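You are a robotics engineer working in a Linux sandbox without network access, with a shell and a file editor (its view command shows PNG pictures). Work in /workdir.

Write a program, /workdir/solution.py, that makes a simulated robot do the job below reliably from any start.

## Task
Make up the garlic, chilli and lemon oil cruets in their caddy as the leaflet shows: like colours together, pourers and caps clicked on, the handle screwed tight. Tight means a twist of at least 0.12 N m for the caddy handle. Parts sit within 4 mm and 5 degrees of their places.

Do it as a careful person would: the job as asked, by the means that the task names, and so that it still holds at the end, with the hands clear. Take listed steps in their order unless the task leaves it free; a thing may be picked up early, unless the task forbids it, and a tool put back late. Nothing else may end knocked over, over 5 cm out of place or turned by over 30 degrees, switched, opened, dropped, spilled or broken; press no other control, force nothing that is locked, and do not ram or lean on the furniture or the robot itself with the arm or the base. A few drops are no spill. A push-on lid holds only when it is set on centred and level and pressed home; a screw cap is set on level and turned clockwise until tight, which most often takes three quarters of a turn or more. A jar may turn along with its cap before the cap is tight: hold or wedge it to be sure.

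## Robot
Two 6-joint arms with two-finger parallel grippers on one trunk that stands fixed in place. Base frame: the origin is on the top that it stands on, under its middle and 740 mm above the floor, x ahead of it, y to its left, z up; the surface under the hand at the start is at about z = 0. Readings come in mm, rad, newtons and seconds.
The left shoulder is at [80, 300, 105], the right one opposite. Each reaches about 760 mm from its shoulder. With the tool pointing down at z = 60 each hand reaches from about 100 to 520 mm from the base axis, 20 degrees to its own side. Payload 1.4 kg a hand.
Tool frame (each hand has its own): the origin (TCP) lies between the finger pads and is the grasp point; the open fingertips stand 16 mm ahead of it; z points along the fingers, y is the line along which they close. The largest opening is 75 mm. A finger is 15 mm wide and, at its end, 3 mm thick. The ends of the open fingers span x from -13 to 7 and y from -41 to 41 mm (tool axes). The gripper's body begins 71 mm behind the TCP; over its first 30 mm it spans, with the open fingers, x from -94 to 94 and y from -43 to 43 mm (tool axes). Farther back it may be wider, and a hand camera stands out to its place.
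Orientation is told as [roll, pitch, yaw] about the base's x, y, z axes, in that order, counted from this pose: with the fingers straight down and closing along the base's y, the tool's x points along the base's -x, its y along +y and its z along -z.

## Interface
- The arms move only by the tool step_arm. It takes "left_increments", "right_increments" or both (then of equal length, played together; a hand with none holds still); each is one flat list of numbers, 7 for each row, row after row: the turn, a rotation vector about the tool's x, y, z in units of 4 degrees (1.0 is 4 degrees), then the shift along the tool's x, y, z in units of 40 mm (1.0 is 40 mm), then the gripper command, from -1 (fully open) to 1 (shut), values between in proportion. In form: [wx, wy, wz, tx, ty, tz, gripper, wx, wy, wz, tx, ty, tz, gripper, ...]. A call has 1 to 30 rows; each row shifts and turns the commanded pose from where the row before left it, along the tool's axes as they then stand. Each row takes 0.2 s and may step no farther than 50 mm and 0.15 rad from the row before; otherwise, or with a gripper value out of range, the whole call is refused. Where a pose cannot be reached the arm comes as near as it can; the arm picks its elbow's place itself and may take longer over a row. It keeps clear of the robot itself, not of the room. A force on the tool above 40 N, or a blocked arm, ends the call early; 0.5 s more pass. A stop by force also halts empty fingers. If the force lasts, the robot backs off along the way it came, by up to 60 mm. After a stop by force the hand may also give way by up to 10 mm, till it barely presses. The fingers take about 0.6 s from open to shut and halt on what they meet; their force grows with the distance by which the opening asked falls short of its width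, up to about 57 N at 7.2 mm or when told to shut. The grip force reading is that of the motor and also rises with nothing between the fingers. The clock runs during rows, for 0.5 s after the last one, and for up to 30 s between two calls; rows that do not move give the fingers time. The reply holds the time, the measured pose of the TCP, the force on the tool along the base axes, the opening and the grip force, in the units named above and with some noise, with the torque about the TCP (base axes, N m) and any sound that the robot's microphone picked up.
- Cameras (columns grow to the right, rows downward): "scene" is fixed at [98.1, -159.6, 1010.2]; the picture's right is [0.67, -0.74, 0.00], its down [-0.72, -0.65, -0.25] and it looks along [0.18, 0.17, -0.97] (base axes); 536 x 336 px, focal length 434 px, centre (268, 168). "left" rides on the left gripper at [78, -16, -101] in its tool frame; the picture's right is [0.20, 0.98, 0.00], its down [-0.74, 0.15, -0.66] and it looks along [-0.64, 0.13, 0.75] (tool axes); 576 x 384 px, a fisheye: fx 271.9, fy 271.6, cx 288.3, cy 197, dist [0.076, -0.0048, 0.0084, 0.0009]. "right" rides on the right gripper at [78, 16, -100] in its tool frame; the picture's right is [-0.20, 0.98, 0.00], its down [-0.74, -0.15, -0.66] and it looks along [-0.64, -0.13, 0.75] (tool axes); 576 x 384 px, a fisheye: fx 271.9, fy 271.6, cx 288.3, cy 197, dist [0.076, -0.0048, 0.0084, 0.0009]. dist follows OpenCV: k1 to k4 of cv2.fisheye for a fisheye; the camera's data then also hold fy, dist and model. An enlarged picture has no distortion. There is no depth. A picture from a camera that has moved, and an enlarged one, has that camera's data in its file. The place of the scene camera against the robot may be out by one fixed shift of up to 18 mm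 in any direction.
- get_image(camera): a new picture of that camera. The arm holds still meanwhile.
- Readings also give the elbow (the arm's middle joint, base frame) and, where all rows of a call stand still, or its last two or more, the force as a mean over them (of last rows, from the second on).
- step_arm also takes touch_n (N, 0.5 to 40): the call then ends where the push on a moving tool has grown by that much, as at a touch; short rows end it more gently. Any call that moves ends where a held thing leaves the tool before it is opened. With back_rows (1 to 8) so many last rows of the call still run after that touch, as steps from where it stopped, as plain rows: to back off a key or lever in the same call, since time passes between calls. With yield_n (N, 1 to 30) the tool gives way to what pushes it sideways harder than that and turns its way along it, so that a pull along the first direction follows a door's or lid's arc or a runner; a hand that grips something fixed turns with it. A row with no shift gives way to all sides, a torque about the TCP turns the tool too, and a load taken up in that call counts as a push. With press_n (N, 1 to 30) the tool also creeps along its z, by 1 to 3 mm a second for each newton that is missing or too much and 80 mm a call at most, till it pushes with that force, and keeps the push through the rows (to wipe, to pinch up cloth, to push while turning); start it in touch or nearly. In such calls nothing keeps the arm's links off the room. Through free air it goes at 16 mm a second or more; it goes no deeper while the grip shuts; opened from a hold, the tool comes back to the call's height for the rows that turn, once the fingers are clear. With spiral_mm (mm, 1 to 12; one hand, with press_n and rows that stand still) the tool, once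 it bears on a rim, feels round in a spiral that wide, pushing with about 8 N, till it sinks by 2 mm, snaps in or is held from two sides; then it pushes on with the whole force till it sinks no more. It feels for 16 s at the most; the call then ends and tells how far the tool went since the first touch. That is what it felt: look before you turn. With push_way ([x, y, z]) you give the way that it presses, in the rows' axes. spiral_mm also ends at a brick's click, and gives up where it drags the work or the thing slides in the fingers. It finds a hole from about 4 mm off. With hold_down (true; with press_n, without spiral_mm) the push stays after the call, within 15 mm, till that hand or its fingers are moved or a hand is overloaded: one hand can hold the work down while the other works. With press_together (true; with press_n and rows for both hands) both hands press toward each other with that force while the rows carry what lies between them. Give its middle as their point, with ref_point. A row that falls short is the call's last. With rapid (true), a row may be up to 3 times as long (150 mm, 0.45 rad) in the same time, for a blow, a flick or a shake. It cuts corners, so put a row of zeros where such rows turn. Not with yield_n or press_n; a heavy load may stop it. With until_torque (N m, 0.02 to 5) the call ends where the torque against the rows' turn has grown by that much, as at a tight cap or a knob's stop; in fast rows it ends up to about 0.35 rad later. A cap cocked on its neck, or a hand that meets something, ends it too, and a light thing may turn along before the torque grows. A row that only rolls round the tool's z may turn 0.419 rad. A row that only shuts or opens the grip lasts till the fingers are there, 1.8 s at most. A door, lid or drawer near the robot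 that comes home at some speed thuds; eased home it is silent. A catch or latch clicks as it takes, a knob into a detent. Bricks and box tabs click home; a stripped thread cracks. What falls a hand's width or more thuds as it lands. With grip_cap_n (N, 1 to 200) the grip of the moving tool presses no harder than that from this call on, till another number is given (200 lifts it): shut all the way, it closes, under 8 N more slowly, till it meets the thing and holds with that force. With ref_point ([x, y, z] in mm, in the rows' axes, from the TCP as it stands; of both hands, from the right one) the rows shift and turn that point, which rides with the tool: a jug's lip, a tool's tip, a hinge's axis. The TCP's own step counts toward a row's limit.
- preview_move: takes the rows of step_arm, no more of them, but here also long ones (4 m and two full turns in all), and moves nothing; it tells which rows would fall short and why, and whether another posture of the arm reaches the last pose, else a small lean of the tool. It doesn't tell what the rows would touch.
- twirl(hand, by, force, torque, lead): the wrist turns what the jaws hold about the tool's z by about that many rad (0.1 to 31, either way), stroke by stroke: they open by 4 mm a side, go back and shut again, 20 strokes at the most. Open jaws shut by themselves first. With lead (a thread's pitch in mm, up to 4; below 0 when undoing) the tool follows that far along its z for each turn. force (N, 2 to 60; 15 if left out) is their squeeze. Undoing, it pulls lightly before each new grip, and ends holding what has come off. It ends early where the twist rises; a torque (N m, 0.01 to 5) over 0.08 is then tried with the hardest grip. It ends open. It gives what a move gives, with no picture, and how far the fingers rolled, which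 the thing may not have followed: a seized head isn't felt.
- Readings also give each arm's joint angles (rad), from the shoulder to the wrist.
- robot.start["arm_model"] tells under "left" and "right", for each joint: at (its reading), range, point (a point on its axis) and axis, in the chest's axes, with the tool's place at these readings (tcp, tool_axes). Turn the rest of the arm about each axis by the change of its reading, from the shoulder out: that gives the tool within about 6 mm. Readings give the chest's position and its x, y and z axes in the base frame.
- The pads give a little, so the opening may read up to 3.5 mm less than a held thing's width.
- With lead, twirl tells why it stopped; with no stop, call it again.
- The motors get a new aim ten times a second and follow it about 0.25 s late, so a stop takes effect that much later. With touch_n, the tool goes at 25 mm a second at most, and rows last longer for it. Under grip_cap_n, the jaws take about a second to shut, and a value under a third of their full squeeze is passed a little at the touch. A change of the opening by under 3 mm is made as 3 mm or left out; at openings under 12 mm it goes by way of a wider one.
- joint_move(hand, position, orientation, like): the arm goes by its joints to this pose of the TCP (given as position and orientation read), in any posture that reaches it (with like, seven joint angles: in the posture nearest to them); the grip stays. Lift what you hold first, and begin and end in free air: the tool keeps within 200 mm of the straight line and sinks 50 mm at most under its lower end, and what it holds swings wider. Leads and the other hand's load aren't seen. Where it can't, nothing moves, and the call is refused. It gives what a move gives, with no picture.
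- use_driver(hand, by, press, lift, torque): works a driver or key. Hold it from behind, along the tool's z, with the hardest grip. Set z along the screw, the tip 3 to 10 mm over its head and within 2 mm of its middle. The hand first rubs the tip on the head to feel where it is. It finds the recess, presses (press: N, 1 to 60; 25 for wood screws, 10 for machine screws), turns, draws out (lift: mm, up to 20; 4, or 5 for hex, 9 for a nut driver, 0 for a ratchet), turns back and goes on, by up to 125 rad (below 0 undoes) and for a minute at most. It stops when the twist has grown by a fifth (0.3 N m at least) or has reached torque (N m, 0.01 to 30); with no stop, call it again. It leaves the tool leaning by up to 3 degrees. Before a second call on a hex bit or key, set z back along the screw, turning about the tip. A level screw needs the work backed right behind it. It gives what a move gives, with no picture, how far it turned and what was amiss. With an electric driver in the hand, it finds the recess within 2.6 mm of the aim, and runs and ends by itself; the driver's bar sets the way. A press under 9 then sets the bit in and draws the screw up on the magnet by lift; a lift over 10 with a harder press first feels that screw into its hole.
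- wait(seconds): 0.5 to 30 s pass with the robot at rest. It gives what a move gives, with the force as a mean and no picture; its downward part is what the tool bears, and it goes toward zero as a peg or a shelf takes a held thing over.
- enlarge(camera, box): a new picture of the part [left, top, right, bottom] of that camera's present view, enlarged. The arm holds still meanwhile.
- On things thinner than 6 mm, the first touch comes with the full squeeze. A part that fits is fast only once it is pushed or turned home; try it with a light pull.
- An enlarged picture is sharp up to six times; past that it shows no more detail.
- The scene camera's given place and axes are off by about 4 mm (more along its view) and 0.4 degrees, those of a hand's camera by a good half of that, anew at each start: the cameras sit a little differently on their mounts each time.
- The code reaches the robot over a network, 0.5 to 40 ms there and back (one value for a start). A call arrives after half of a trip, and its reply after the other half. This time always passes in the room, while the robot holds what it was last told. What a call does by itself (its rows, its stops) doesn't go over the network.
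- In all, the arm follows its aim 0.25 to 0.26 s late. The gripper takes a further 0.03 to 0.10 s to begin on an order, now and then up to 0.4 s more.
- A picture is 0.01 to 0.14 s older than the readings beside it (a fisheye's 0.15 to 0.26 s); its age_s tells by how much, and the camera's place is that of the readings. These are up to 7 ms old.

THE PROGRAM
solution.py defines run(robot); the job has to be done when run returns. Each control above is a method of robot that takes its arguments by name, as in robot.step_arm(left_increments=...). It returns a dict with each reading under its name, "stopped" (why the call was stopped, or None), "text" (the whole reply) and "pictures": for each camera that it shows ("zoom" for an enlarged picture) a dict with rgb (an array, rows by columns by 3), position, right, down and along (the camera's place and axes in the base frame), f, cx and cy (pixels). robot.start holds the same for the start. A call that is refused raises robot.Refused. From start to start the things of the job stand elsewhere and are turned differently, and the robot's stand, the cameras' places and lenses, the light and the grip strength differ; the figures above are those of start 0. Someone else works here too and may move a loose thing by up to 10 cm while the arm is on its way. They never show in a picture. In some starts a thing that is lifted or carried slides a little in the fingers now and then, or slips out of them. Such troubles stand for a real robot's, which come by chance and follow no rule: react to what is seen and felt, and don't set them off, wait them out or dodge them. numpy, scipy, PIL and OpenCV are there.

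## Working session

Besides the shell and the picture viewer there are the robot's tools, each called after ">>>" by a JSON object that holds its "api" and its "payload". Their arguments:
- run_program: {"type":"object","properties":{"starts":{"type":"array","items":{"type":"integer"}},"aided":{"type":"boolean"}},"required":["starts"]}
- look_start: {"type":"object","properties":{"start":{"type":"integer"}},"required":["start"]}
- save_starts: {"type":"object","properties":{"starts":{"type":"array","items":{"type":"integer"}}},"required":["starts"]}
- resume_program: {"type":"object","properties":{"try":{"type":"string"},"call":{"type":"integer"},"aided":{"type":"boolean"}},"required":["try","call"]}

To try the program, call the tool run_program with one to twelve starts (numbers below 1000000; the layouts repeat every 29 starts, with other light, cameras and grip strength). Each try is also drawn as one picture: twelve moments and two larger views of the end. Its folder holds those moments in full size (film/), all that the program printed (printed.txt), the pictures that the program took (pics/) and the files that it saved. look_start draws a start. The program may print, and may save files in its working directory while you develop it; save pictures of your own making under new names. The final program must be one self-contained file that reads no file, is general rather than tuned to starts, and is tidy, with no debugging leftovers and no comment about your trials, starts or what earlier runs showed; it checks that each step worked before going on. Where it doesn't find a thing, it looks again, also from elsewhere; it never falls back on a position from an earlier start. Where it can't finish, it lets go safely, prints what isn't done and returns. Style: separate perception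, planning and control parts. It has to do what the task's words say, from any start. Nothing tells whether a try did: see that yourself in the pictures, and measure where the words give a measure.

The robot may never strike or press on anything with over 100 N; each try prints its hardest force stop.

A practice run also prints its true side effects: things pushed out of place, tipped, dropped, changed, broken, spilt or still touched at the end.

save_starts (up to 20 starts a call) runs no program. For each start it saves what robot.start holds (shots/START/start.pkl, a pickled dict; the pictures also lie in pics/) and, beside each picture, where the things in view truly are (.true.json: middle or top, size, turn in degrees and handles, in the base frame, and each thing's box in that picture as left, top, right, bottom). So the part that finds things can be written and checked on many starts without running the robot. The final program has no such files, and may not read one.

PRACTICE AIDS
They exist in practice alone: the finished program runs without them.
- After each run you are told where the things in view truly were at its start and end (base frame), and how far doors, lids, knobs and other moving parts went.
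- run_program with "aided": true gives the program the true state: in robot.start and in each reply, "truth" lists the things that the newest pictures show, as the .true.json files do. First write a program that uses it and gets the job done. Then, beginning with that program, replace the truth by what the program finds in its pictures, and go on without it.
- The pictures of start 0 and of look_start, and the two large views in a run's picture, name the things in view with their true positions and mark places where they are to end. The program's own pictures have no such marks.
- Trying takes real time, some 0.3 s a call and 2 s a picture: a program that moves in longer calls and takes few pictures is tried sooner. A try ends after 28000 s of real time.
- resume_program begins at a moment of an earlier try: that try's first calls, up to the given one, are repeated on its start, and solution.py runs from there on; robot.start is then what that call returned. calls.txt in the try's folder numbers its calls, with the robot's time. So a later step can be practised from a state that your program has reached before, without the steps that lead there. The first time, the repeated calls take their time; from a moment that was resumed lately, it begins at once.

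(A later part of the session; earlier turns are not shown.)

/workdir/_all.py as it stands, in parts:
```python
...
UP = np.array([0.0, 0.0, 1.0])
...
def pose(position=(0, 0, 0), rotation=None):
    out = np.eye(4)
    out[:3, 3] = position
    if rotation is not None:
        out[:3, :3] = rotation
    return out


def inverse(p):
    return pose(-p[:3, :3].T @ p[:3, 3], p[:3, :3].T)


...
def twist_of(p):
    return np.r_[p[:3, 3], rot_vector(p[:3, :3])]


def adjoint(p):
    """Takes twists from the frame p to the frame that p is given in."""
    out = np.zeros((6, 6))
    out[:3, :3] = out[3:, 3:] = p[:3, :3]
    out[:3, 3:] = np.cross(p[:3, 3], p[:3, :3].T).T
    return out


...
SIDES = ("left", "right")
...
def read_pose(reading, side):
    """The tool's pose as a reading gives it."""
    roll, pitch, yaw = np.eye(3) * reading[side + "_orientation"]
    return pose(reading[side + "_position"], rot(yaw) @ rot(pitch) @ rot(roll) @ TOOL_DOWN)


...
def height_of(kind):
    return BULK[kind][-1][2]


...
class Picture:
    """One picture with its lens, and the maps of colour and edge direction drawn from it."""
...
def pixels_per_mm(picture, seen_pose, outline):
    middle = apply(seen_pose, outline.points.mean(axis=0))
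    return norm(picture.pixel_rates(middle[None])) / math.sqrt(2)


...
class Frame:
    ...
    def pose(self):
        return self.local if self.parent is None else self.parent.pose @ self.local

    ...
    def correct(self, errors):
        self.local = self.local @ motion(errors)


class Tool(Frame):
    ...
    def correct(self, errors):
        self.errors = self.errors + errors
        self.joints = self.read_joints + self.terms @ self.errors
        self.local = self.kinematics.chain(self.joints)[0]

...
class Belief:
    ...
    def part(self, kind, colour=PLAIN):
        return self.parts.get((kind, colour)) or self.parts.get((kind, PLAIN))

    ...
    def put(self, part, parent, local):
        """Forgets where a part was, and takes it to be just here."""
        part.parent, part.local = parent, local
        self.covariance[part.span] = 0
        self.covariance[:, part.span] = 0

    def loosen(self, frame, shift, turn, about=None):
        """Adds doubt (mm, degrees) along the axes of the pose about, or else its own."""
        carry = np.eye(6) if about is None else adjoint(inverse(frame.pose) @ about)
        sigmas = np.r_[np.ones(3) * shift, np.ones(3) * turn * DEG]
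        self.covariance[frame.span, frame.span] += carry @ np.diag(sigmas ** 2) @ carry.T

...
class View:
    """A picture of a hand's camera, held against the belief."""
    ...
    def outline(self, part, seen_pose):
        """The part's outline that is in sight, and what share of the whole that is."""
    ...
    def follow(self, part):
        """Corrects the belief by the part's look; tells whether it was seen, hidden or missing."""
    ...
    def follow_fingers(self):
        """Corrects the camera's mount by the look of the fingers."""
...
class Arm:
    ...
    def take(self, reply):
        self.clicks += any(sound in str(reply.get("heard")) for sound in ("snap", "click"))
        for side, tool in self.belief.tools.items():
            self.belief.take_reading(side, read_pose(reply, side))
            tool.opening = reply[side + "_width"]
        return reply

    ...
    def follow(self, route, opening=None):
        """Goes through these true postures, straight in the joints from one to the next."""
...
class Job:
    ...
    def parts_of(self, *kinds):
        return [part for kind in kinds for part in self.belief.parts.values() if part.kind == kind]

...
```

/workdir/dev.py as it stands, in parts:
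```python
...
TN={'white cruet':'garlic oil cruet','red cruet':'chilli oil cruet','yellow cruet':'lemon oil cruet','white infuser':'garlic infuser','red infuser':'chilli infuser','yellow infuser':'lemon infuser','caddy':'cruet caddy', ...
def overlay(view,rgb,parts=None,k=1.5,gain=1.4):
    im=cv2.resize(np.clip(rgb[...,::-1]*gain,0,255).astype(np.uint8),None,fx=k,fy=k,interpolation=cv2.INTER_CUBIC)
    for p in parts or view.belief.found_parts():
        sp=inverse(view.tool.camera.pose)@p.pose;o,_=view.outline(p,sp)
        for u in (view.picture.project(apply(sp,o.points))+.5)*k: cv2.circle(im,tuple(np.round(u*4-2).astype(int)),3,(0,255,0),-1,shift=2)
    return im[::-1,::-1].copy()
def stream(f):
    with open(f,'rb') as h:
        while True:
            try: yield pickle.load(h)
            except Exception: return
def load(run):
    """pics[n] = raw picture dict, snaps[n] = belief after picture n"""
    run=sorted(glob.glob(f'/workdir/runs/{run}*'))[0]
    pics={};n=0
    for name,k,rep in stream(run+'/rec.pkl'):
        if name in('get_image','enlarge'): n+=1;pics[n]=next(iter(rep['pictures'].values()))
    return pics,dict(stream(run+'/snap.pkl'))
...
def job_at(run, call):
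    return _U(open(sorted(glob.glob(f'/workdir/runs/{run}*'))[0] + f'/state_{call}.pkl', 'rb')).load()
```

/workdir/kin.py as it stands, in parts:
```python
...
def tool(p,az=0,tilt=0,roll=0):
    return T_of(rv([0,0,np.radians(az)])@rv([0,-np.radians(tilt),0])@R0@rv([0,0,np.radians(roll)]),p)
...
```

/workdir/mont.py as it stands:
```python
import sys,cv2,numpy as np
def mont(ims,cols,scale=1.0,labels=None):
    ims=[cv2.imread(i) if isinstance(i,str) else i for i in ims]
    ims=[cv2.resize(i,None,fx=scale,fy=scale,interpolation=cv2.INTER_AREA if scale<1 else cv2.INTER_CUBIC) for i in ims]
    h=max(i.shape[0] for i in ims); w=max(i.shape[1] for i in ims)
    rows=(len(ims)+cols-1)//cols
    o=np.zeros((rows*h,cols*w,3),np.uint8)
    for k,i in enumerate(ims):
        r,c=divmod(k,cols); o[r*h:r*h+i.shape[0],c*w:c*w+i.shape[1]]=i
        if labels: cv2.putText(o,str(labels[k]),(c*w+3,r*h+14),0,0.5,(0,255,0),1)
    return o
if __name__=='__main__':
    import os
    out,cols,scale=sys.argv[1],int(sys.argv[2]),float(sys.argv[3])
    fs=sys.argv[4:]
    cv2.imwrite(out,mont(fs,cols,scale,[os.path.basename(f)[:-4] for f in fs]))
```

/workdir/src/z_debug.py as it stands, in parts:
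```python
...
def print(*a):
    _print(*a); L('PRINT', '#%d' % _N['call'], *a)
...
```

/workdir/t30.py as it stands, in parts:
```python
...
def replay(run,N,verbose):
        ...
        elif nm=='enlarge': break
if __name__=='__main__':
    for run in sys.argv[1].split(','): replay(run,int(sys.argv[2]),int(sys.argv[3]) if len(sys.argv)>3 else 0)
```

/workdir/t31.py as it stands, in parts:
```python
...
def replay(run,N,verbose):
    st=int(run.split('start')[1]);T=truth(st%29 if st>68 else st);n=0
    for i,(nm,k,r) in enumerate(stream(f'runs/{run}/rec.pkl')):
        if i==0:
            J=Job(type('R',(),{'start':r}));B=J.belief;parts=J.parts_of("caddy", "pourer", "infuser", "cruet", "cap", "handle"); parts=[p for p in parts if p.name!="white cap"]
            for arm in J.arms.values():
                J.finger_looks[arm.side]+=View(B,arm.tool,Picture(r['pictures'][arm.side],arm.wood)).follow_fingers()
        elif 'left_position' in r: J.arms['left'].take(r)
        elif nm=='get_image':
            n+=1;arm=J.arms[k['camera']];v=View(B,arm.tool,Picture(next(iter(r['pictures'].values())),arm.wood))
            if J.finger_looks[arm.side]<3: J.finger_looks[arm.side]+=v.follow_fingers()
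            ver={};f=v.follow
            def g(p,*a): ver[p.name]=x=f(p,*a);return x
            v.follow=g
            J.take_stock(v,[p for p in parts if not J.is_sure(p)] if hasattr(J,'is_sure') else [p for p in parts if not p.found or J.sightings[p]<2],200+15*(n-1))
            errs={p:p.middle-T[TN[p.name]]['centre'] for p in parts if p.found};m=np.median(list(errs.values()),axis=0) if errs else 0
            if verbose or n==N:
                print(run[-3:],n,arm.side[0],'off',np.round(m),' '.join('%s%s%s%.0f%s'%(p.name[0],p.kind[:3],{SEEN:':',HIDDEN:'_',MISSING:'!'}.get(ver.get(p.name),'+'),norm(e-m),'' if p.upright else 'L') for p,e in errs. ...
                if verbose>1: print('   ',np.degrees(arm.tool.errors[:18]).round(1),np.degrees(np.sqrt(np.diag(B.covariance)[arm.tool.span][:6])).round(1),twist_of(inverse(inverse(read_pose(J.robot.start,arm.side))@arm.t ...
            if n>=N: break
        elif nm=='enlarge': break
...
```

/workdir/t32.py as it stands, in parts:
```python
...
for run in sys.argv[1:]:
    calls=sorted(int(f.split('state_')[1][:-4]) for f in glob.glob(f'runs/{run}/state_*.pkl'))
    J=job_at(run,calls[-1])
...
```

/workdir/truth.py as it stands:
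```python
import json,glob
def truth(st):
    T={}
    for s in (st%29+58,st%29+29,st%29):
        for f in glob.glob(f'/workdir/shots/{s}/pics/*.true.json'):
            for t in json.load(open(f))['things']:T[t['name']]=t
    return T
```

```bash
cd /workdir && ls -d runs/*/ | tr '\n' ' ' | sed 's/runs\///g'; du -sh runs; df -h . | tail -1; sed -n 1,18p runs/028_start139/log.txt | cut -c1-220
```

```text
002_start1/ 004_start0/ 005_start4/ 006_start21/ 006_start4/ 007_start4/ 010_start1/ 011_start1/ 012_start1/ 013_start1/ 014_start1/ 015_start1/ 016_start1/ 017_start1/ 018_start1/ 019_start1/ 020_start1/ 021_start1/ 022_start1/ 023_start2/ 023_start22/ 023_start30/ 023_start5/ 024_start2/ 024_start22/ 024_start28/ 024_start30/ 024_start5/ 024_start9/ 025_start3/ 025_start6/ 026_start3/ 026_start6/ 027_start3/ 028_start118/ 028_start130/ 028_start139/ 028_start141/ 3.5G	runs
/dev/vda        252G  5.1G   77G   7% /
#1 step l n=11 t=3.2 p=[400.1, 298.3, 273.6] F=[3.7, 1.0, 3.8] M=[0.0, 0.09, -0.07] w=75.0   
#2 step r n=11 t=5.9 p=[398.1, -295.6, 274.1] F=[2.3, -0.3, 1.2] M=[0.0, 0.0, -0.03] w=75.0   
#3 step r n=10 t=9.1 p=[231.5, -383.4, 300.1] F=[-0.3, 0.7, 0.2] M=[-0.03, 0.01, 0.01] w=75.0   
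#4 step l n=20 t=13.7 p=[178.0, -7.4, 294.2] F=[-0.5, 0.1, 0.7] M=[0.03, -0.03, 0.0] w=75.0   
#5 PIC 1 {'camera': 'left'}
    FIND caddy False m0.23 t0.0 s0 v1.00 b0.0; m0.23 t0.0 s0 v1.00 b0.0; m0.27 t0.0 s0 v1.00 b0.0; 
    FIND red pourer True m0.43 t1.0 s0 v1.00 b0.0; m0.38 t1.0 s0 v1.00 b0.0; m0.90 t0.9 s1 v1.00 b0.0; (array([ 274.8, -212.6,   33. ]), 'lean 0')
    FIND yellow pourer True m0.40 t0.5 s0 v1.00 b0.0; m0.41 t0.5 s0 v1.00 b0.0; m0.85 t0.6 s1 v1.00 b0.0; (array([273.8, -58. ,  33. ]), 'lean 0')
    FIND red infuser True m0.73 t0.8 s0 v1.00 b0.0; m0.33 t0.4 s0 v0.93 b0.0; m0.73 t0.8 s0 v1.00 b0.0; (array([355.3, -61.6,  53.5]), 'lean 0')
    FIND yellow infuser True m0.69 t0.8 s0 v1.00 b0.0; m0.69 t0.8 s0 v1.00 b0.0; m0.69 t0.8 s0 v1.00 b0.0; (array([ 354.6, -137.3,   53.5]), 'lean 0')
    FIND red cruet False m0.39 t1.0 s0 v1.00 b0.0; m0.36 t1.0 s0 v1.00 b0.0; m0.38 t1.0 s0 v1.00 b0.0; 
    FIND red cap True m0.98 t1.0 s0 v1.00 b0.0; m0.98 t1.0 s0 v1.00 b0.0; (array([ 207. , -137.6,   15. ]), 'lean 0')
    FIND yellow cap True m0.66 t0.9 s1 v1.00 b0.0; m0.55 t1.0 s0 v1.00 b0.0; m0.84 t0.8 s0 v1.00 b0.0; (array([ 199.3, -227.4,   10.1]), 'lean 89')
    FIND white pourer True m0.35 t1.5 s0 v1.00 b0.0; m0.35 t1.7 s0 v1.00 b0.0; m0.89 t1.4 s0 v1.00 b0.0; (array([ 275.2, -134.8,   33. ]), 'lean 0')
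    FIND white infuser True m0.33 t1.6 s0 v1.00 b0.0; m0.28 t1.4 s0 v1.00 b0.0; m0.68 t1.5 s0 v1.00 b0.0; (array([ 355.2, -210.1,   53.5]), 'lean 0')
    FIND white cap True m0.40 t1.3 s0 v1.00 b0.0; m0.52 t1.3 s2 v1.00 b0.0; m0.71 t1.3 s1 v1.00 b0.0; (array([ 368.8, -186.5,   10.2]), 'lean 90')
#6 step l n=7 t=21.5 p=[111.8, 75.9, 267.5] F=[0.7, 0.9, -0.8] M=[-0.02, -0.04, -0.02] w=75.0   
#7 PIC 2 {'camera': 'left'}
```

```bash
cd /workdir && cat > t33.py <<'E'
# survey replay with a softened sighting.  t33.py runs k
import sys
exec(open('t30.py').read().split("if __name__")[0])
K=float(sys.argv[3])
_fit=View.fit
def fit(v,part,search=True):
    s=_fit(v,part,search)
    if s is None or not K or part.kind=='tray': return s
    sp=s.fit.pose;o,_=v.outline(part,sp)
    if len(o.points)<3: return s
    mid=np.average(o.points,axis=0,weights=o.trust);px=pixels_per_mm(v.picture,sp,o);r=math.sqrt(np.average(((o.points-mid)**2).sum(1),weights=o.trust))
    A=adjoint(pose(mid));R=A@np.diag([0,0,0]+[(K/(px*r))**2]*3)@A.T
    M=np.linalg.inv(np.eye(6)+s.fit.information@R)
    return s._replace(fit=s.fit._replace(information=M@s.fit.information,pull=M@s.fit.pull))
View.fit=fit
for run in sys.argv[1].split(','): replay(run,int(sys.argv[2]),int(sys.argv[4]))
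E
python3 t33.py 028_start139 7 1.0 2 & python3 t33.py 028_start139 7 2.5 2 > /tmp/b.txt; wait; cat /tmp/b.txt
```

```text
139 1 l off [12. 21. -1.] wpou+1 rpou+5 ypou+1 winf+1 rinf+2 yinf+1 wcap+200L rcap+2 ycap+4L
    [-0.1 -0.6 -0.4 -0.4 -0.1 -0.  -0.   0.   0.  -0.   0.  -0.   0.  -0.  -0.4 -0.1 -0.   0. ] [1.6 1.8 1.9 1.5 1.4 1.6] [ 1.97  1.85  1.97 -0.01  0.05 -0.07]
139 2 l off [14. 17. -0.] wpou:1 rpou:6 ypou:3 winf:1 rinf:5 yinf:2 wcap:193L rcap:2 ycap:2L
    [-1.7  0.1 -0.8  0.8 -2.5 -2.6 -0.1  0.2 -0.   0.  -0.  -0.1  0.   0.2 -0.8  0.1 -0.   0. ] [1.  1.4 1.8 0.9 0.7 0.9] [ 2.06  1.88  1.95  0.01  0.02 -0.06]
139 3 l off [13. 14. -0.] wpou_3 rpou_7 ypou_5 winf_0 rinf:6 yinf_3 rcru+12 ycru+17 wcap_195L rcap_4 ycap_2L hhan+18
    [-2.1 -0.7 -0.7 -0.  -2.1 -3.1  0.5  0.3 -0.1 -0.1  0.   0.6  0.   0.2 -0.5 -0.2 -0.1 -0. ] [0.9 1.  1.8 0.9 0.7 0.7] [ 1.91  2.01  2.01  0.1   0.08 -0.04]
139 4 l off [ 4. 27. -0.] wpou_2 rpou!6 ypou!4 winf!0 rinf!5 yinf!3 rcru:25 ycru_31 wcap:195L rcap!3 ycap_2L hhan:25
    [-2.4 -5.  -0.2  0.7 -2.5 -2.6  0.6  1.  -0.5 -0.1 -0.   0.6  0.   0.4 -0.1 -0.9 -0.1  0. ] [0.9 0.7 1.8 0.7 0.5 0.6] [ 1.69  2.09  2.11  0.18  0.17 -0.04]
139 5 l off [ 5. 27. -0.] wpou_2 rpou_6 ypou_4 winf_1 rinf!5 yinf_3 rcru!26 ycru:45 wcap_196L rcap_3 ycap_2L hhan_26
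    [-1.8 -5.4 -0.8 -0.3 -2.  -2.4  0.5  1.  -0.2 -0.1  0.   0.4  0.   0.4  0.2 -0.5 -0.2  0.1] [0.9 0.7 1.7 0.6 0.4 0.6] [ 1.6   2.14  2.13  0.21  0.21 -0.03]
139 6 l off [ 8. 24. -0.] wpou:3 rpou_8 ypou_3 winf:11 rinf_3 yinf_1 rcru_26 ycru:34 wcap_195L rcap:1 ycap_4L hhan:29
    [-1.  -5.7  0.1 -2.1 -1.5 -2.2  0.1  1.1 -0.5  0.2  0.2 -0.2  0.   0.4  0.1  0.3 -0.4  0. ] [0.8 0.7 1.7 0.5 0.4 0.6] [ 1.22  2.33  2.24  0.35  0.37 -0.01]
139 7 r off [ 6. 22. -0.] ccad+20 wpou_3 rpou_8 ypou_4 winf_12 rinf:4 yinf_2 wcru+33 rcru_25 ycru_33 wcap_195L rcap_1 ycap_4L hhan_29
    [ 0.8  1.4 -0.3 -0.   0.2 -0.8  0.1 -0.   0.   0.   0.   0.   0.   0.1 -0.3 -0.  -0.  -0. ] [0.8 1.5 1.9 1.1 0.8 1.7] [-1.02 -1.09  1.67  0.1  -0.03 -0.08]
139 1 l off [10. 21. -1.] wpou+1 rpou+5 ypou+1 winf+1 rinf+3 yinf+2 wcap+200L rcap+2 ycap+4L
    [ 0.1 -0.6 -0.4 -0.3 -0.2 -0.1  0.   0.   0.  -0.   0.  -0.   0.  -0.  -0.4 -0.1 -0.   0. ] [1.6 1.8 1.9 1.7 1.5 1.7] [ 1.98  1.86  1.97 -0.01  0.05 -0.07]
139 2 l off [ 9. 19. -1.] wpou:1 rpou:6 ypou:3 winf:3 rinf:7 yinf:4 wcap:194L rcap:2 ycap:3L
    [-1.2 -0.2 -0.8  1.  -2.3 -2.7 -0.1  0.2 -0.   0.1 -0.  -0.1  0.   0.2 -0.7  0.1 -0.   0. ] [1.2 1.6 1.8 1.  0.8 1. ] [ 2.07  1.88  1.94  0.01  0.01 -0.06]
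139 3 l off [ 9. 12. -0.] wpou_4 rpou_9 ypou_6 winf_1 rinf:7 yinf_3 rcru+9 ycru+14 wcap_194L rcap_6 ycap_5L hhan+14
    [-1.4 -0.4 -0.8  0.1 -1.8 -3.1  0.6  0.2 -0.1 -0.1 -0.   0.5  0.   0.2 -0.6 -0.2 -0.1 -0. ] [1.1 1.2 1.8 0.9 0.7 0.7] [ 1.95  2.01  2.    0.1   0.07 -0.04]
139 4 l off [ 1. 26. -0.] wpou_3 rpou!6 ypou!5 winf!1 rinf!6 yinf!3 rcru:25 ycru_30 wcap:194L rcap!3 ycap_3L hhan:26
    [-2.1 -5.  -0.5  0.9 -2.5 -2.7  0.7  1.  -0.5 -0.1  0.   0.7  0.   0.4 -0.1 -0.8 -0.1  0. ] [1.1 0.8 1.8 0.7 0.5 0.6] [ 1.74  2.06  2.08  0.15  0.15 -0.04]
139 5 l off [ 3. 26. -0.] wpou_3 rpou_8 ypou_4 winf_2 rinf!4 yinf_1 rcru!26 ycru:45 wcap_194L rcap_4 ycap_4L hhan_27
    [-1.4 -5.5 -1.  -0.3 -1.9 -2.5  0.6  1.  -0.2 -0.1  0.1  0.4  0.   0.4  0.2 -0.4 -0.2  0.1] [1.1 0.7 1.7 0.7 0.5 0.6] [ 1.64  2.09  2.09  0.17  0.2  -0.04]
139 6 l off [ 4. 28. -0.] wpou:3 rpou_8 ypou_3 winf:3 rinf_4 yinf_1 rcru_27 ycru:46 wcap_194L rcap!4 ycap_4L hhan:45
    [-1.7 -5.5 -1.   0.  -2.  -2.4  0.7  1.  -0.1 -0.1 -0.2  0.6  0.   0.5  0.2 -0.4  0.1  0.1] [1.  0.7 1.7 0.6 0.4 0.6] [ 1.74  2.08  2.07  0.16  0.16 -0.04]
139 7 r off [ 0. 25. -0.] ccad+22 wpou_3 rpou_8 ypou!5 winf_3 rinf:5 yinf_2 wcru+37 rcru_26 ycru_45 wcap_194L rcap_5 ycap_4L hhan_44
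    [ 1.6  1.2 -0.2 -0.2  0.3 -0.7  0.2 -0.   0.   0.   0.   0.   0.   0.1 -0.2 -0.  -0.  -0. ] [0.9 1.6 1.9 1.2 0.9 1.8] [-1.01 -1.1   1.67  0.09 -0.04 -0.08]
```

```bash
cd /workdir && cat > t34.py <<'E'
# camera pose of each survey picture against the true layout, each picture on its own
exec(open('dev.py').read())
run=sys.argv[1];st=int(run.split('start')[1]);T=truth(st%29 if st>68 else st);n=0
print({k:np.round(v['centre'],0) for k,v in T.items() if 'pourer' in k})
for i,(nm,k,r) in enumerate(stream(f'runs/{run}/rec.pkl')):
    if i==0: start=r;last=r
    elif 'left_position' in r: last=r
    elif nm=='get_image':
        n+=1
        J=Job(type('R',(),{'start':start}));B=J.belief
        for arm in J.arms.values(): View(B,arm.tool,Picture(start['pictures'][arm.side],arm.wood)).follow_fingers()
        J.arms['left'].take(last);arm=J.arms[k['camera']]
        ps=J.parts_of('pourer','infuser','cruet','handle')
        for p in ps:
            B.put(p,None,pose(np.array(T[TN[p.name]]['centre'])-UP*height_of(p.kind)/2));p.found=True;B.loosen(p,(.5,.5,.3),(.2,.2,0))
        v=View(B,arm.tool,Picture(next(iter(r['pictures'].values())),arm.wood))
        for rep in range(2):
            B.covariance[arm.tool.span,arm.tool.span]=np.diag((1.5*arm.tool.SIGMAS)**2)
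            ss={p:v.fit(p) for p in ps};order=sorted([p for p in ps if ss[p]],key=lambda p:-ss[p].merit)
            ver={p.name:v.follow(p) for p in order}
        t=twist_of(inverse(arm.tool.reading)@arm.tool.pose);R=arm.tool.reading[:3,:3]
        print(n,arm.side,np.degrees(arm.tool.read_joints).round(),'shift',R@t[:3],'turn',np.degrees(R@t[3:]),'dq',np.degrees(arm.tool.joints-arm.tool.read_joints).round(1),Counter(ver.values()))
        if n>=int(sys.argv[2]): break
E
python3 t34.py 028_start139 7; grep -n "true" runs/028_start139/printed.txt | head -3; ls runs/028_start139
```

```text
{'white pourer': array([ 262., -155.,   33.]), 'red pourer': array([ 262., -233.,   33.]), 'yellow pourer': array([262., -77.,  33.])}
1 left [57. -3. 76. 71. 70. 19.] shift [-10.57 -18.76  14.31] turn [-4.28 -2.81 -0.97] dq [ 3.9 -1.  -0.2 -4.8  2.   2.3] Counter({'seen': 6})
2 left [ 65. -16.  87.  83.  79.  19.] shift [-12.13 -20.78  13.13] turn [-5.11 -0.9  -1.  ] dq [ 4.6 -0.4 -1.  -4.3  0.8  3.7] Counter({'seen': 6})
3 left [-56. -38. 100.  84.  71. -76.] shift [ 2.93  4.03 20.16] turn [ 5.41 -3.79 -4.35] dq [-5.6 -1.2 -1.9 -0.5 -6.2 -8.3] Counter({'seen': 5, 'hidden': 1})
4 left [ 44. -23. 107.  85. 102.  29.] shift [ 3.47 -3.46  3.11] turn [-3.13 -3.39  1.92] dq [ 0.2 -2.7  1.  -2.5  0.6  2. ] Counter({'seen': 10})
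5 left [-55. -22. 108.  80.  74. -73.] shift [-10.79  15.35  10.51] turn [ 4.86 -4.16 -0.82] dq [-6.9 -3.   0.6 -1.8 -3.2 -7.4] Counter({'seen': 4, 'hidden': 1})
6 left [-43. -23. 114.  75.  86. -84.] shift [-1.46 10.88  5.96] turn [ 3.31 -3.25 -0.91] dq [-3.  -2.6  1.3 -3.  -1.  -3.8] Counter({'seen': 8})
7 right [ 56.  11.  79.  69.  97. -21.] shift [-2.16 -5.25 -4.63] turn [-1.35  0.37 -4.23] dq [0.2 0.6 0.1 1.2 2.  4.1] Counter({'seen': 3})
calls.txt
film
film.png
log.txt
ov
pics
printed.txt
rec.pkl
snap.pkl
solution.py
state_109.pkl
state_125.pkl
state_126.pkl
state_127.pkl
state_128.pkl
state_129.pkl
state_153.pkl
state_169.pkl
state_170.pkl
state_182.pkl
state_183.pkl
state_184.pkl
state_185.pkl
state_186.pkl
state_187.pkl
state_188.pkl
state_189.pkl
state_190.pkl
state_191.pkl
state_192.pkl
state_193.pkl
state_194.pkl
state_195.pkl
state_196.pkl
state_197.pkl
state_21.pkl
state_37.pkl
state_54.pkl
state_58.pkl
state_78.pkl
state_98.pkl
```

```bash
cd /workdir && cat > t33.py <<'E'
# survey replay with a softened sighting.  t33.py runs npics k verbose
import sys
exec(open('t30.py').read().split("if __name__")[0])
K=float(sys.argv[3])
_fit=View.fit
def fit(v,part,search=True):
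    s=_fit(v,part,search)
    if s is None or not K or part.kind=='tray': return s
    sp=s.fit.pose;o,_=v.outline(part,sp)
    if len(o.points)<3: return s
    px=pixels_per_mm(v.picture,sp,o)
    f=np.clip((px/K)**2,.1,1)
    return s._replace(fit=s.fit._replace(information=f*s.fit.information,pull=f*s.fit.pull))
View.fit=fit
for run in sys.argv[1].split(','): replay(run,int(sys.argv[2]),int(sys.argv[4]))
E
python3 t33.py 028_start139 7 1.5 2 & python3 t33.py 028_start139 7 3 2 > /tmp/b.txt; wait; cat /tmp/b.txt
```

```text
139 1 l off [10. 22. -1.] wpou+1 rpou+6 ypou+1 winf+1 rinf+2 yinf+1 wcap+200L rcap+1 ycap+2L
    [ 0.1 -0.6 -0.4 -0.3 -0.  -0.3  0.   0.   0.  -0.   0.  -0.   0.  -0.  -0.4 -0.  -0.   0. ] [1.6 1.8 1.9 1.6 1.3 1.6] [ 1.98  1.86  1.97 -0.01  0.05 -0.07]
139 2 l off [10. 25. -0.] ccad+7 wpou:0 rpou:6 ypou:2 winf:3 rinf:4 yinf:2 wcap:200L rcap:1 ycap:2L
    [-1.1 -1.8 -0.3 -0.7 -1.7 -2.3 -0.   0.2 -0.1 -0.  -0.1 -0.1  0.   0.1 -0.2 -0.   0.1  0. ] [1.3 1.5 1.8 1.1 0.8 1. ] [ 2.13  1.86  1.96  0.   -0.01 -0.06]
139 3 l off [13. 19. -0.] ccad_7 wpou_1 rpou_7 ypou_2 winf_2 rinf:4 yinf_1 rcru+14 ycru+21 wcap_201L rcap_2 ycap_2L hhan+20
    [-1.3 -1.8 -0.6 -1.1 -1.7 -2.5  0.1  0.4 -0.2 -0.1 -0.1  0.3  0.   0.2 -0.2 -0.4  0.  -0. ] [1.2 1.1 1.8 0.9 0.7 0.8] [ 2.02  1.91  1.99  0.04  0.04 -0.05]
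139 4 l off [ 9. 14. -0.] ccad!18 wpou_3 rpou!7 ypou!4 winf!1 rinf!4 yinf!2 rcru:13 ycru:5 wcap:204L rcap!4 ycap_2L hhan:15
    [-0.6 -3.4 -0.6 -1.1 -1.2 -2.2 -0.2  0.6  0.1  0.   1.1 -0.   0.   0.3  0.1 -1.2 -0.9  0.1] [1.1 0.7 1.8 0.6 0.5 0.6] [ 1.96  1.77  2.03 -0.02  0.06 -0.07]
139 5 l off [14. 12. -0.] ccad_19 wpou_2 rpou_7 ypou_4 winf_1 rinf!4 yinf_2 rcru:21 ycru:21 wcap_205L rcap_3 ycap_2L hhan_14
    [-0.6 -3.4 -0.3 -2.3 -0.9 -2.1 -0.3  0.7  0.3  0.3  1.1 -0.1  0.   0.3  0.1 -0.5 -0.9  0.1] [1.1 0.7 1.7 0.6 0.4 0.6] [ 1.81  1.83  2.1   0.03  0.12 -0.06]
139 6 l off [15. 12. -0.] ccad:13 wpou:1 rpou:5 ypou_3 winf:5 rinf_4 yinf:2 rcru_16 ycru:17 wcap_206L rcap:2 ycap_2L hhan:14
    [-0.6 -3.5  0.2 -3.  -0.9 -2.  -0.3  0.8  0.3  0.5  1.2 -0.5  0.   0.4  0.  -0.  -1.   0. ] [1.1 0.7 1.7 0.5 0.4 0.6] [ 1.67  1.92  2.16  0.1   0.18 -0.05]
139 7 r off [14.  1. -0.] ccad:4 wpou_3 rpou_8 ypou_4 winf_6 rinf:3 yinf_4 wcru+7 rcru:8 ycru_11 wcap_204L rcap_6 ycap_7L hhan_10
    [-1.8  1.9 -0.5  1.8  1.1  1.6 -0.2 -0.   0.  -0.   0.  -0.1  0.   0.2 -0.5  0.2 -0.   0. ] [0.8 1.5 1.9 0.8 0.6 1.2] [-0.96 -1.04  1.67  0.13 -0.06 -0.07]
139 1 l off [12. 24. -1.] wpou+1 rpou+5 ypou+1 winf+1 rinf+1 yinf+1 wcap+199L rcap+2 ycap+3L
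    [-0.  -0.6 -0.4 -0.1  0.1 -0.  -0.   0.   0.  -0.  -0.  -0.   0.  -0.  -0.4 -0.   0.   0. ] [1.6 1.8 1.9 1.7 1.4 1.7] [ 1.97  1.86  1.97 -0.01  0.05 -0.07]
139 2 l off [12. 21. -0.] ccad+8 wpou:0 rpou:7 ypou:2 winf:3 rinf:4 yinf:2 wcap:199L rcap:1 ycap:2L
    [-0.8 -0.7 -0.4 -0.8 -1.3 -2.1  0.1  0.2 -0.  -0.  -0.1 -0.1  0.   0.1 -0.3 -0.1  0.1  0. ] [1.4 1.6 1.8 1.3 0.9 1. ] [ 2.11  1.86  1.96  0.   -0.   -0.06]
139 3 l off [14. 16. -1.] ccad_9 wpou_1 rpou_7 ypou_3 winf_2 rinf:4 yinf_2 rcru+13 ycru+19 wcap_199L rcap_3 ycap_2L hhan+20
    [-0.8 -1.1 -0.6 -1.1 -1.3 -2.3  0.1  0.3 -0.1 -0.1 -0.1  0.2  0.   0.2 -0.3 -0.4  0.  -0. ] [1.3 1.3 1.8 1.  0.8 0.8] [ 2.04  1.89  1.99  0.03  0.03 -0.06]
139 4 l off [ 6. 23. -0.] wpou_1 rpou!5 ypou!3 winf!0 rinf!3 yinf!2 rcru:22 ycru:18 wcap:197L rcap!2 ycap_2L hhan:23
    [-1.1 -4.3 -0.3 -0.3 -1.7 -1.7  0.2  0.8 -0.3  0.   0.1  0.6  0.   0.3 -0.  -0.9 -0.2  0. ] [1.3 0.9 1.8 0.7 0.6 0.7] [ 1.93  1.93  2.06  0.07  0.07 -0.05]
139 5 l off [12. 21. -0.] wpou_1 rpou_5 ypou_2 winf_0 rinf!2 yinf_1 rcru:31 ycru:32 wcap_197L rcap_1 ycap_2L hhan_23
    [-0.8 -4.3 -0.3 -1.9 -1.1 -1.4 -0.   0.8 -0.   0.2  0.2  0.4  0.   0.4  0.1 -0.2 -0.3  0.1] [1.3 0.8 1.8 0.7 0.5 0.7] [ 1.83  1.96  2.1   0.1   0.11 -0.05]
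139 6 l off [13. 17. -0.] ccad+20 wpou:1 rpou:6 ypou:2 winf:6 rinf_2 yinf:0 rcru_23 ycru:24 wcap_197L rcap_2 ycap_2L hhan:20
    [-0.4 -4.2  0.3 -2.9 -0.9 -1.3 -0.2  0.9 -0.   0.5  0.6 -0.2  0.   0.5  0.   0.1 -0.6  0. ] [1.2 0.8 1.7 0.6 0.4 0.6] [ 1.77  2.03  2.17  0.16  0.14 -0.05]
139 7 r off [14.  0. -0.] ccad:6 wpou_4 rpou_9 ypou_5 winf_6 rinf:3 yinf_1 wcru+10 rcru:9 ycru_12 wcap_192L rcap_7 ycap_6L hhan_11
    [-1.7  1.9 -0.4  1.3  1.3  1.6 -0.2 -0.   0.  -0.   0.  -0.1  0.   0.2 -0.4  0.1 -0.   0. ] [0.9 1.5 1.9 1.  0.8 1.3] [-0.95 -1.05  1.67  0.12 -0.06 -0.07]
```

```bash
cd /workdir && sed -n 40,58p runs/028_start139/log.txt | cut -c1-220; grep -n "PIC" runs/028_start139/log.txt | head -12; grep -n "^#1[0-9] step" runs/028_start139/log.txt | cut -c1-150
```

```text
#11 PIC 4 {'camera': 'left'}
     red pourer missing m0.28 t0.0 s1 v0.94 b7.8; m0.35 t0.0 s10 v0.96 b8.3; d [0. 0. 0.] at [ 273.5 -210.    33. ] lean 0.0 
     yellow pourer missing m0.28 t0.0 s6 v1.00 b6.8; m0.24 t0.0 s6 v1.00 b7.4; d [0. 0. 0.] at [279.6 -57.1  33. ] lean 0.0 
     red infuser missing m0.32 t0.0 s3 v1.00 b6.9; m0.34 t0.0 s6 v1.00 b7.3; d [0. 0. 0.] at [360.3 -62.9  53.5] lean 0.0 
     yellow infuser missing m0.42 t0.0 s1 v1.00 b7.5; m0.42 t0.0 s1 v1.00 b7.7; d [0. 0. 0.] at [ 357.5 -138.3   53.5] lean 0.0 
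     red cruet seen m0.63 t0.6 s11 v0.93 b5.1; m0.65 t0.6 s6 v0.93 b6.9; d [  5.   -15.38   1.71] at [326.6 262.1  61.5] lean 0.0 
     yellow cruet hidden m0.54 t0.8 s12 v1.00 b3.2; m0.56 t0.8 s5 v1.00 b5.4; d [0. 0. 0.] at [242.2 371.9  61.5] lean 0.0 
     red cap missing m0.04 t0.0 s0 v1.00 b4.9; m0.11 t0.0 s5 v1.00 b6.5; d [0. 0. 0.] at [ 209.4 -132.9   15. ] lean 0.0 
     white pourer hidden m0.53 t0.7 s0 v1.00 b4.8; m0.51 t0.7 s0 v1.00 b6.2; d [0. 0. 0.] at [ 276.1 -133.9   33. ] lean 0.0 
     white infuser missing m0.49 t0.3 s0 v1.00 b5.2; m0.47 t0.6 s5 v1.00 b6.2; d [0. 0. 0.] at [ 353.5 -212.    53.5] lean 0.0 
     white cap seen m0.68 t1.1 s17 v0.72 b4.8; m0.74 t1.0 s14 v0.69 b6.1; d [ -9.37  11.26 -16.77] at [ 364.9 -180.     9.4] lean 90.8 
     handle seen m0.40 t1.0 s17 v0.89 b2.7; m0.84 t1.0 s21 v0.86 b6.3; d [ 20.51 -12.21   1.56] at [356.  358.5 113.9] lean 3.3 
    FIND caddy False m0.34 t0.3 s0 v0.56 b0.0; m0.22 t0.0 s0 v0.85 b0.0; m0.36 t0.3 s0 v0.54 b0.0; 
    FIND white cruet False m0.31 t1.0 s0 v1.00 b0.0; m0.34 t0.9 s0 v0.99 b0.0; 
#12 step l n=14 t=44.1 p=[183.6, 469.8, 188.1] F=[0.0, -1.1, -2.0] M=[0.04, 0.01, 0.03] w=75.0   
#13 PIC 5 {'camera': 'left'}
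     red infuser missing m0.44 t0.2 s3 v0.59 b4.8; m0.46 t0.2 s3 v0.61 b5.6; d [0. 0. 0.] at [354.3 -54.8  53.6] lean 0.0 
     red cruet missing m0.37 t0.4 s0 v0.96 b3.9; m0.62 t0.5 s15 v0.93 b5.8; d [0. 0. 0.] at [322.4 258.8  61.5] lean 0.1 
     yellow cruet seen m0.30 t0.2 s1 v1.00 b3.6; m0.67 t0.6 s23 v0.99 b6.2; d [ 16.9  -15.81   5.52] at [254.5 356.7  61.5] lean 0.0 
5:#5 PIC 1 {'camera': 'left'}
18:#7 PIC 2 {'camera': 'left'}
32:#9 PIC 3 {'camera': 'left'}
40:#11 PIC 4 {'camera': 'left'}
55:#13 PIC 5 {'camera': 'left'}
63:#15 PIC 6 {'camera': 'left'}
74:#18 PIC 7 {'camera': 'right'}
82:#21 PIC 8 {'camera': 'left'}
92:#23 PIC 9 {'camera': 'left'}
101:#25 PIC 10 {'camera': 'left'}
106:#26 PIC 11 {'camera': 'left', 'box': [184, 0, 384, 200]}
111:#30 PIC 12 {'camera': 'left', 'box': [151, 5, 411, 265]}
39:#10 step l n=14 t=36.1 p=[186.7, 194.7, 189.4] F=[0.0, 0.4, 0.3] M=[0.01, 0.01, -0.03] w=75.0   
54:#12 step l n=14 t=44.1 p=[183.6, 469.8, 188.1] F=[0.0, -1.1, -2.0] M=[0.04, 0.01, 0.03] w=75.0   
62:#14 step l n=7 t=49.3 p=[195.8, 469.8, 167.6] F=[0.3, 1.0, 0.0] M=[-0.03, 0.0, -0.04] w=75.0   
72:#16 step l n=16 t=56.5 p=[236.6, 381.6, 281.4] F=[-0.1, 0.1, -0.6] M=[0.04, -0.04, 0.02] w=75.0   
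73:#17 step r n=22 t=61.7 p=[294.6, -17.6, 187.8] F=[0.0, -0.9, -0.1] M=[-0.01, 0.01, -0.01] w=75.0   
80:#19 step r n=22 t=67.9 p=[230.5, -373.7, 294.9] F=[0.0, -0.1, -0.1] M=[0.01, 0.01, 0.0] w=75.0   
```

```bash
cd /workdir && cat > t35.py <<'E'
# survey replay with the final calibration as the prior
import sys
exec(open('t30.py').read().split("if __name__")[0])
run=sys.argv[1]
calls=sorted(int(f.split('state_')[1][:-4]) for f in glob.glob(f'runs/{run}/state_*.pkl'))
F=job_at(run,calls[-1]).belief
_init=Job.__init__
def init(J,r):
    _init(J,r)
    for s,t in J.belief.tools.items():
        t.correct(np.r_[F.tools[s].errors[:18],np.zeros(6)])
Job.__init__=init
replay(run,7,2)
E
python3 t35.py 028_start139
```

```text
139 1 l off [ 5.  4. -0.] wpou+1 rpou+3 ypou+3 winf+3 rinf+4 yinf+2 wcap+204L rcap+2 ycap+2L
    [ 0.8 -1.6 -2.8 -3.9 -1.  -1.2  0.4 -0.2  0.8  0.6  0.1  0.3  0.   0.2  0.4  0.8  0.9 -0.1] [1.5 1.8 1.9 1.3 1.2 1.5] [ 1.94  1.88  1.97  0.01  0.06 -0.07]
139 2 l off [ 4. 10. -0.] ccad+11 wpou:0 rpou:3 ypou:3 winf:4 rinf:4 yinf:3 wcap:203L rcap:2 ycap:3L
    [ 0.1 -3.1 -2.4 -3.8 -1.7 -1.9  0.4 -0.   0.8  0.8  0.   0.3  0.   0.2  0.6  0.6  1.  -0.1] [1.  1.  1.8 0.8 0.7 0.9] [ 2.06  1.88  1.97  0.02  0.02 -0.07]
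139 3 l off [ 5.  6. -0.] ccad_13 wpou_3 rpou_5 ypou_4 winf_3 rinf:3 yinf_0 rcru+8 ycru+11 wcap_201L rcap_5 ycap_5L hhan+8
    [ 0.3 -2.7 -2.9 -3.3 -2.1 -2.2 -0.1  0.   0.6  0.8  0.1  0.2  0.   0.3  0.5  0.6  1.  -0.1] [0.9 0.8 1.8 0.7 0.6 0.7] [ 2.08  1.82  1.94 -0.02  0.01 -0.07]
139 4 l off [ 5.  8. -0.] ccad!17 wpou_2 rpou!3 ypou!4 winf!2 rinf!3 yinf!1 rcru:18 ycru:13 wcap_202L rcap!4 ycap_3L hhan:20
    [ 0.8 -3.2 -3.2 -2.8 -1.3 -1.6 -0.4  0.1  0.8  0.8  0.8  0.3  0.   0.3  0.7 -0.3  0.4  0. ] [0.8 0.6 1.7 0.5 0.4 0.6] [ 1.93  1.79  2.   -0.02  0.07 -0.07]
139 5 l off [ 5.  7. -0.] ccad_16 wpou_2 rpou_3 ypou_4 winf_2 rinf!3 yinf_1 rcru!18 ycru:25 wcap_202L rcap_4 ycap_3L hhan_20
    [ 0.8 -3.3 -3.1 -3.1 -1.3 -1.6 -0.3  0.1  0.9  0.9  0.9  0.4  0.   0.3  0.7 -0.1  0.4  0. ] [0.8 0.6 1.7 0.5 0.4 0.5] [ 1.86  1.84  2.03  0.01  0.1  -0.07]
139 6 l off [ 4.  5. -1.] ccad:8 wpou:12 rpou!5 ypou_6 winf:16 rinf_4 yinf_4 rcru_11 ycru:15 wcap_198L rcap:12 ycap_4L hhan:13
    [-0.  -2.9 -2.9 -3.8 -1.2 -1.2 -0.   0.1  0.9  0.9  1.7  1.2  0.   0.3  0.6  0.8 -0.3  0.1] [0.7 0.6 1.7 0.4 0.3 0.5] [ 1.79  1.88  2.13  0.07  0.13 -0.06]
139 7 r off [ 5.  1. -1.] ccad:3 wpou_11 rpou_7 ypou_9 winf_15 rinf:5 yinf_7 wcru+5 rcru:5 ycru_11 wcap_197L rcap_11 ycap_7L hhan_7
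    [ 0.5  0.8 -0.3  1.2  2.3  4.4 -0.8 -0.2 -0.4  0.2 -0.5 -0.   0.  -0.1  0.1  0.3  0.3  0. ] [0.8 1.4 1.9 0.7 0.6 0.9] [-0.97 -1.11  1.65  0.08 -0.05 -0.07]
```

```bash
cd /workdir && cat > t36.py <<'E'
exec(open('dev.py').read())
run=sys.argv[1];n=0
for i,(nm,k,r) in enumerate(stream(f'runs/{run}/rec.pkl')):
    if i==0: start=last=r;M={s:inverse(read_pose(r,s))@Picture(r['pictures'][s],None).given_pose for s in SIDES}
    elif 'left_position' in r: last=r;lk=k
    elif nm=='get_image':
        n+=1;s=k['camera'];d=next(iter(r['pictures'].values()))
        t=twist_of(inverse(read_pose(last,s)@M[s])@Picture(d,None).given_pose)
        print(n,s,t[:3],np.degrees(t[3:]),d.get('age_s'),np.degrees(last[s+'_joint angles']).round(1))
        if n==4: print(last['text'],np.array(lk[s+'_increments']).reshape(-1,7).round(2),r['text'])
        if n>=int(sys.argv[2]): break
E
python3 t36.py 028_start139 10
```

```text
1 left [-0.92 -0.22  1.03] [ 0.02  0.01 -0.07] 0.165 [56.6 -3.1  0.  75.5 71.  69.8 18.8]
2 left [-0.35  0.14  0.42] [ 0.04  0.04 -0.09] 0.165 [ 65.2 -16.4   0.   87.2  82.5  78.8  19.4]
3 left [ 0.18  0.69 -0.37] [ 0.07  0.05 -0.02] 0.175 [-56.4 -38.2   0.   99.9  84.   71.5 -76.1]
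4 left [-0.02  0.37 -0.22] [ 0.1  -0.02  0.02] 0.176 [ 44.3 -22.5   0.  106.7  85.  101.8  28.8]
t: 36.1
left_position: [186.7, 194.7, 189.4]
left_orientation: [0.087, -0.266, -0.262]
left_ft_force: [0.0, 0.4, 0.3]
left_torque: [0.01, 0.01, -0.03]
left_width: 75.0
left_gripper_force: 0.0
left_joint angles: [0.773, -0.393, 0.0, 1.862, 1.484, 1.777, 0.503]
left_elbow: [2.1, 357.0, 349.1]
right_position: [231.4, -383.4, 300.1]
right_orientation: [-0.005, -0.634, -0.449]
right_ft_force: [-0.5, -0.9, 0.8]
right_torque: [-0.01, -0.01, 0.0]
right_width: 75.0
right_gripper_force: 0.0
right_joint angles: [-0.449, -0.452, 0.0, 1.484, 1.478, 1.576, 0.0]
right_elbow: [-26.1, -259.1, 342.0]
left joints allow a turn about the tool's z of: [1.92, -1.396]
chest position: [0.0, -0.0, 105.1]
chest axes: [[1.0, 0.0, 0.0], [0.0, 1.0, 0.0], [0.0, 0.0, 1.0]] [[ 0.22 -0.06 -0.14 -0.07 -0.06  0.06 -1.  ]
 [ 0.61 -0.11 -0.38 -0.2  -0.19  0.16 -1.  ]
 [ 0.9  -0.05 -0.54 -0.29 -0.31  0.23 -1.  ]
 [ 1.05  0.13 -0.6  -0.34 -0.44  0.27 -1.  ]
 [ 1.03  0.36 -0.59 -0.35 -0.56  0.27 -1.  ]
 [ 0.85  0.56 -0.53 -0.31 -0.66  0.26 -1.  ]
 [ 0.56  0.65 -0.43 -0.23 -0.74  0.23 -1.  ]
 [ 0.26  0.61 -0.33 -0.13 -0.76  0.19 -1.  ]
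 [ 0.02  0.46 -0.24 -0.02 -0.73  0.15 -1.  ]
 [-0.12  0.26 -0.17  0.07 -0.65  0.1  -1.  ]
 [-0.15  0.1  -0.11  0.11 -0.51  0.06 -1.  ]
 [-0.11  0.01 -0.06  0.1  -0.33  0.03 -1.  ]
 [-0.04 -0.01 -0.02  0.04 -0.12  0.01 -1.  ]
 [ 0.    0.    0.    0.    0.    0.   -1.  ]] taken
5 left [-0.42  0.27 -0.16] [ 0.05  0.03 -0.04] 0.179 [-55.1 -22.4   0.  107.8  79.6  74.5 -72.7]
6 left [-0.22  0.22  0.3 ] [ 0.07 -0.04 -0.02] 0.157 [-42.9 -23.5   0.  114.1  75.3  86.  -84.1]
7 right [0.71 0.74 0.04] [-0.06 -0.03 -0.03] 0.225 [ 56.1  11.5   0.   78.5  68.7  97.3 -21.3]
8 left [ 0.56 -0.22 -0.4 ] [-0.03  0.07 -0.03] 0.169 [ 36.6 -14.2   0.  103.4  75.3 109.8  82.4]
9 left [-0.6  -0.26 -0.23] [ 0.03 -0.02  0.04] 0.161 [ 16.  -29.    0.  111.   73.   88.3  30.1]
10 left [ 0.16  0.07 -0.67] [-0.08 -0.02 -0.07] 0.169 [ 16.  -30.8   0.  122.6  76.8 108.8  43.5]
```

```bash
cd /workdir && cat > t37.py <<'E'
import sys
exec(open('t35.py').read().split("replay(run,7,2)")[0])
_ts=Job.take_stock;cnt=[0];ims=[]
pics,_=load(run)
def ts(J,v,*a):
    cnt[0]+=1
    if cnt[0] in (3,4,5,6): ims.append(overlay(v,pics[cnt[0]]['rgb'],k=1.2,gain=1.0))
    _ts(J,v,*a)
Job.take_stock=ts
replay(run,6,0)
cv2.imwrite('m.png',np.vstack([np.hstack(ims[:2]),np.hstack(ims[2:])]))
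E
python3 t37.py 028_start139
```

```text
139 6 l off [ 4.  5. -1.] ccad:8 wpou:12 rpou!5 ypou_6 winf:16 rinf_4 yinf_4 rcru_11 ycru:15 wcap_198L rcap:12 ycap_4L hhan:13
```

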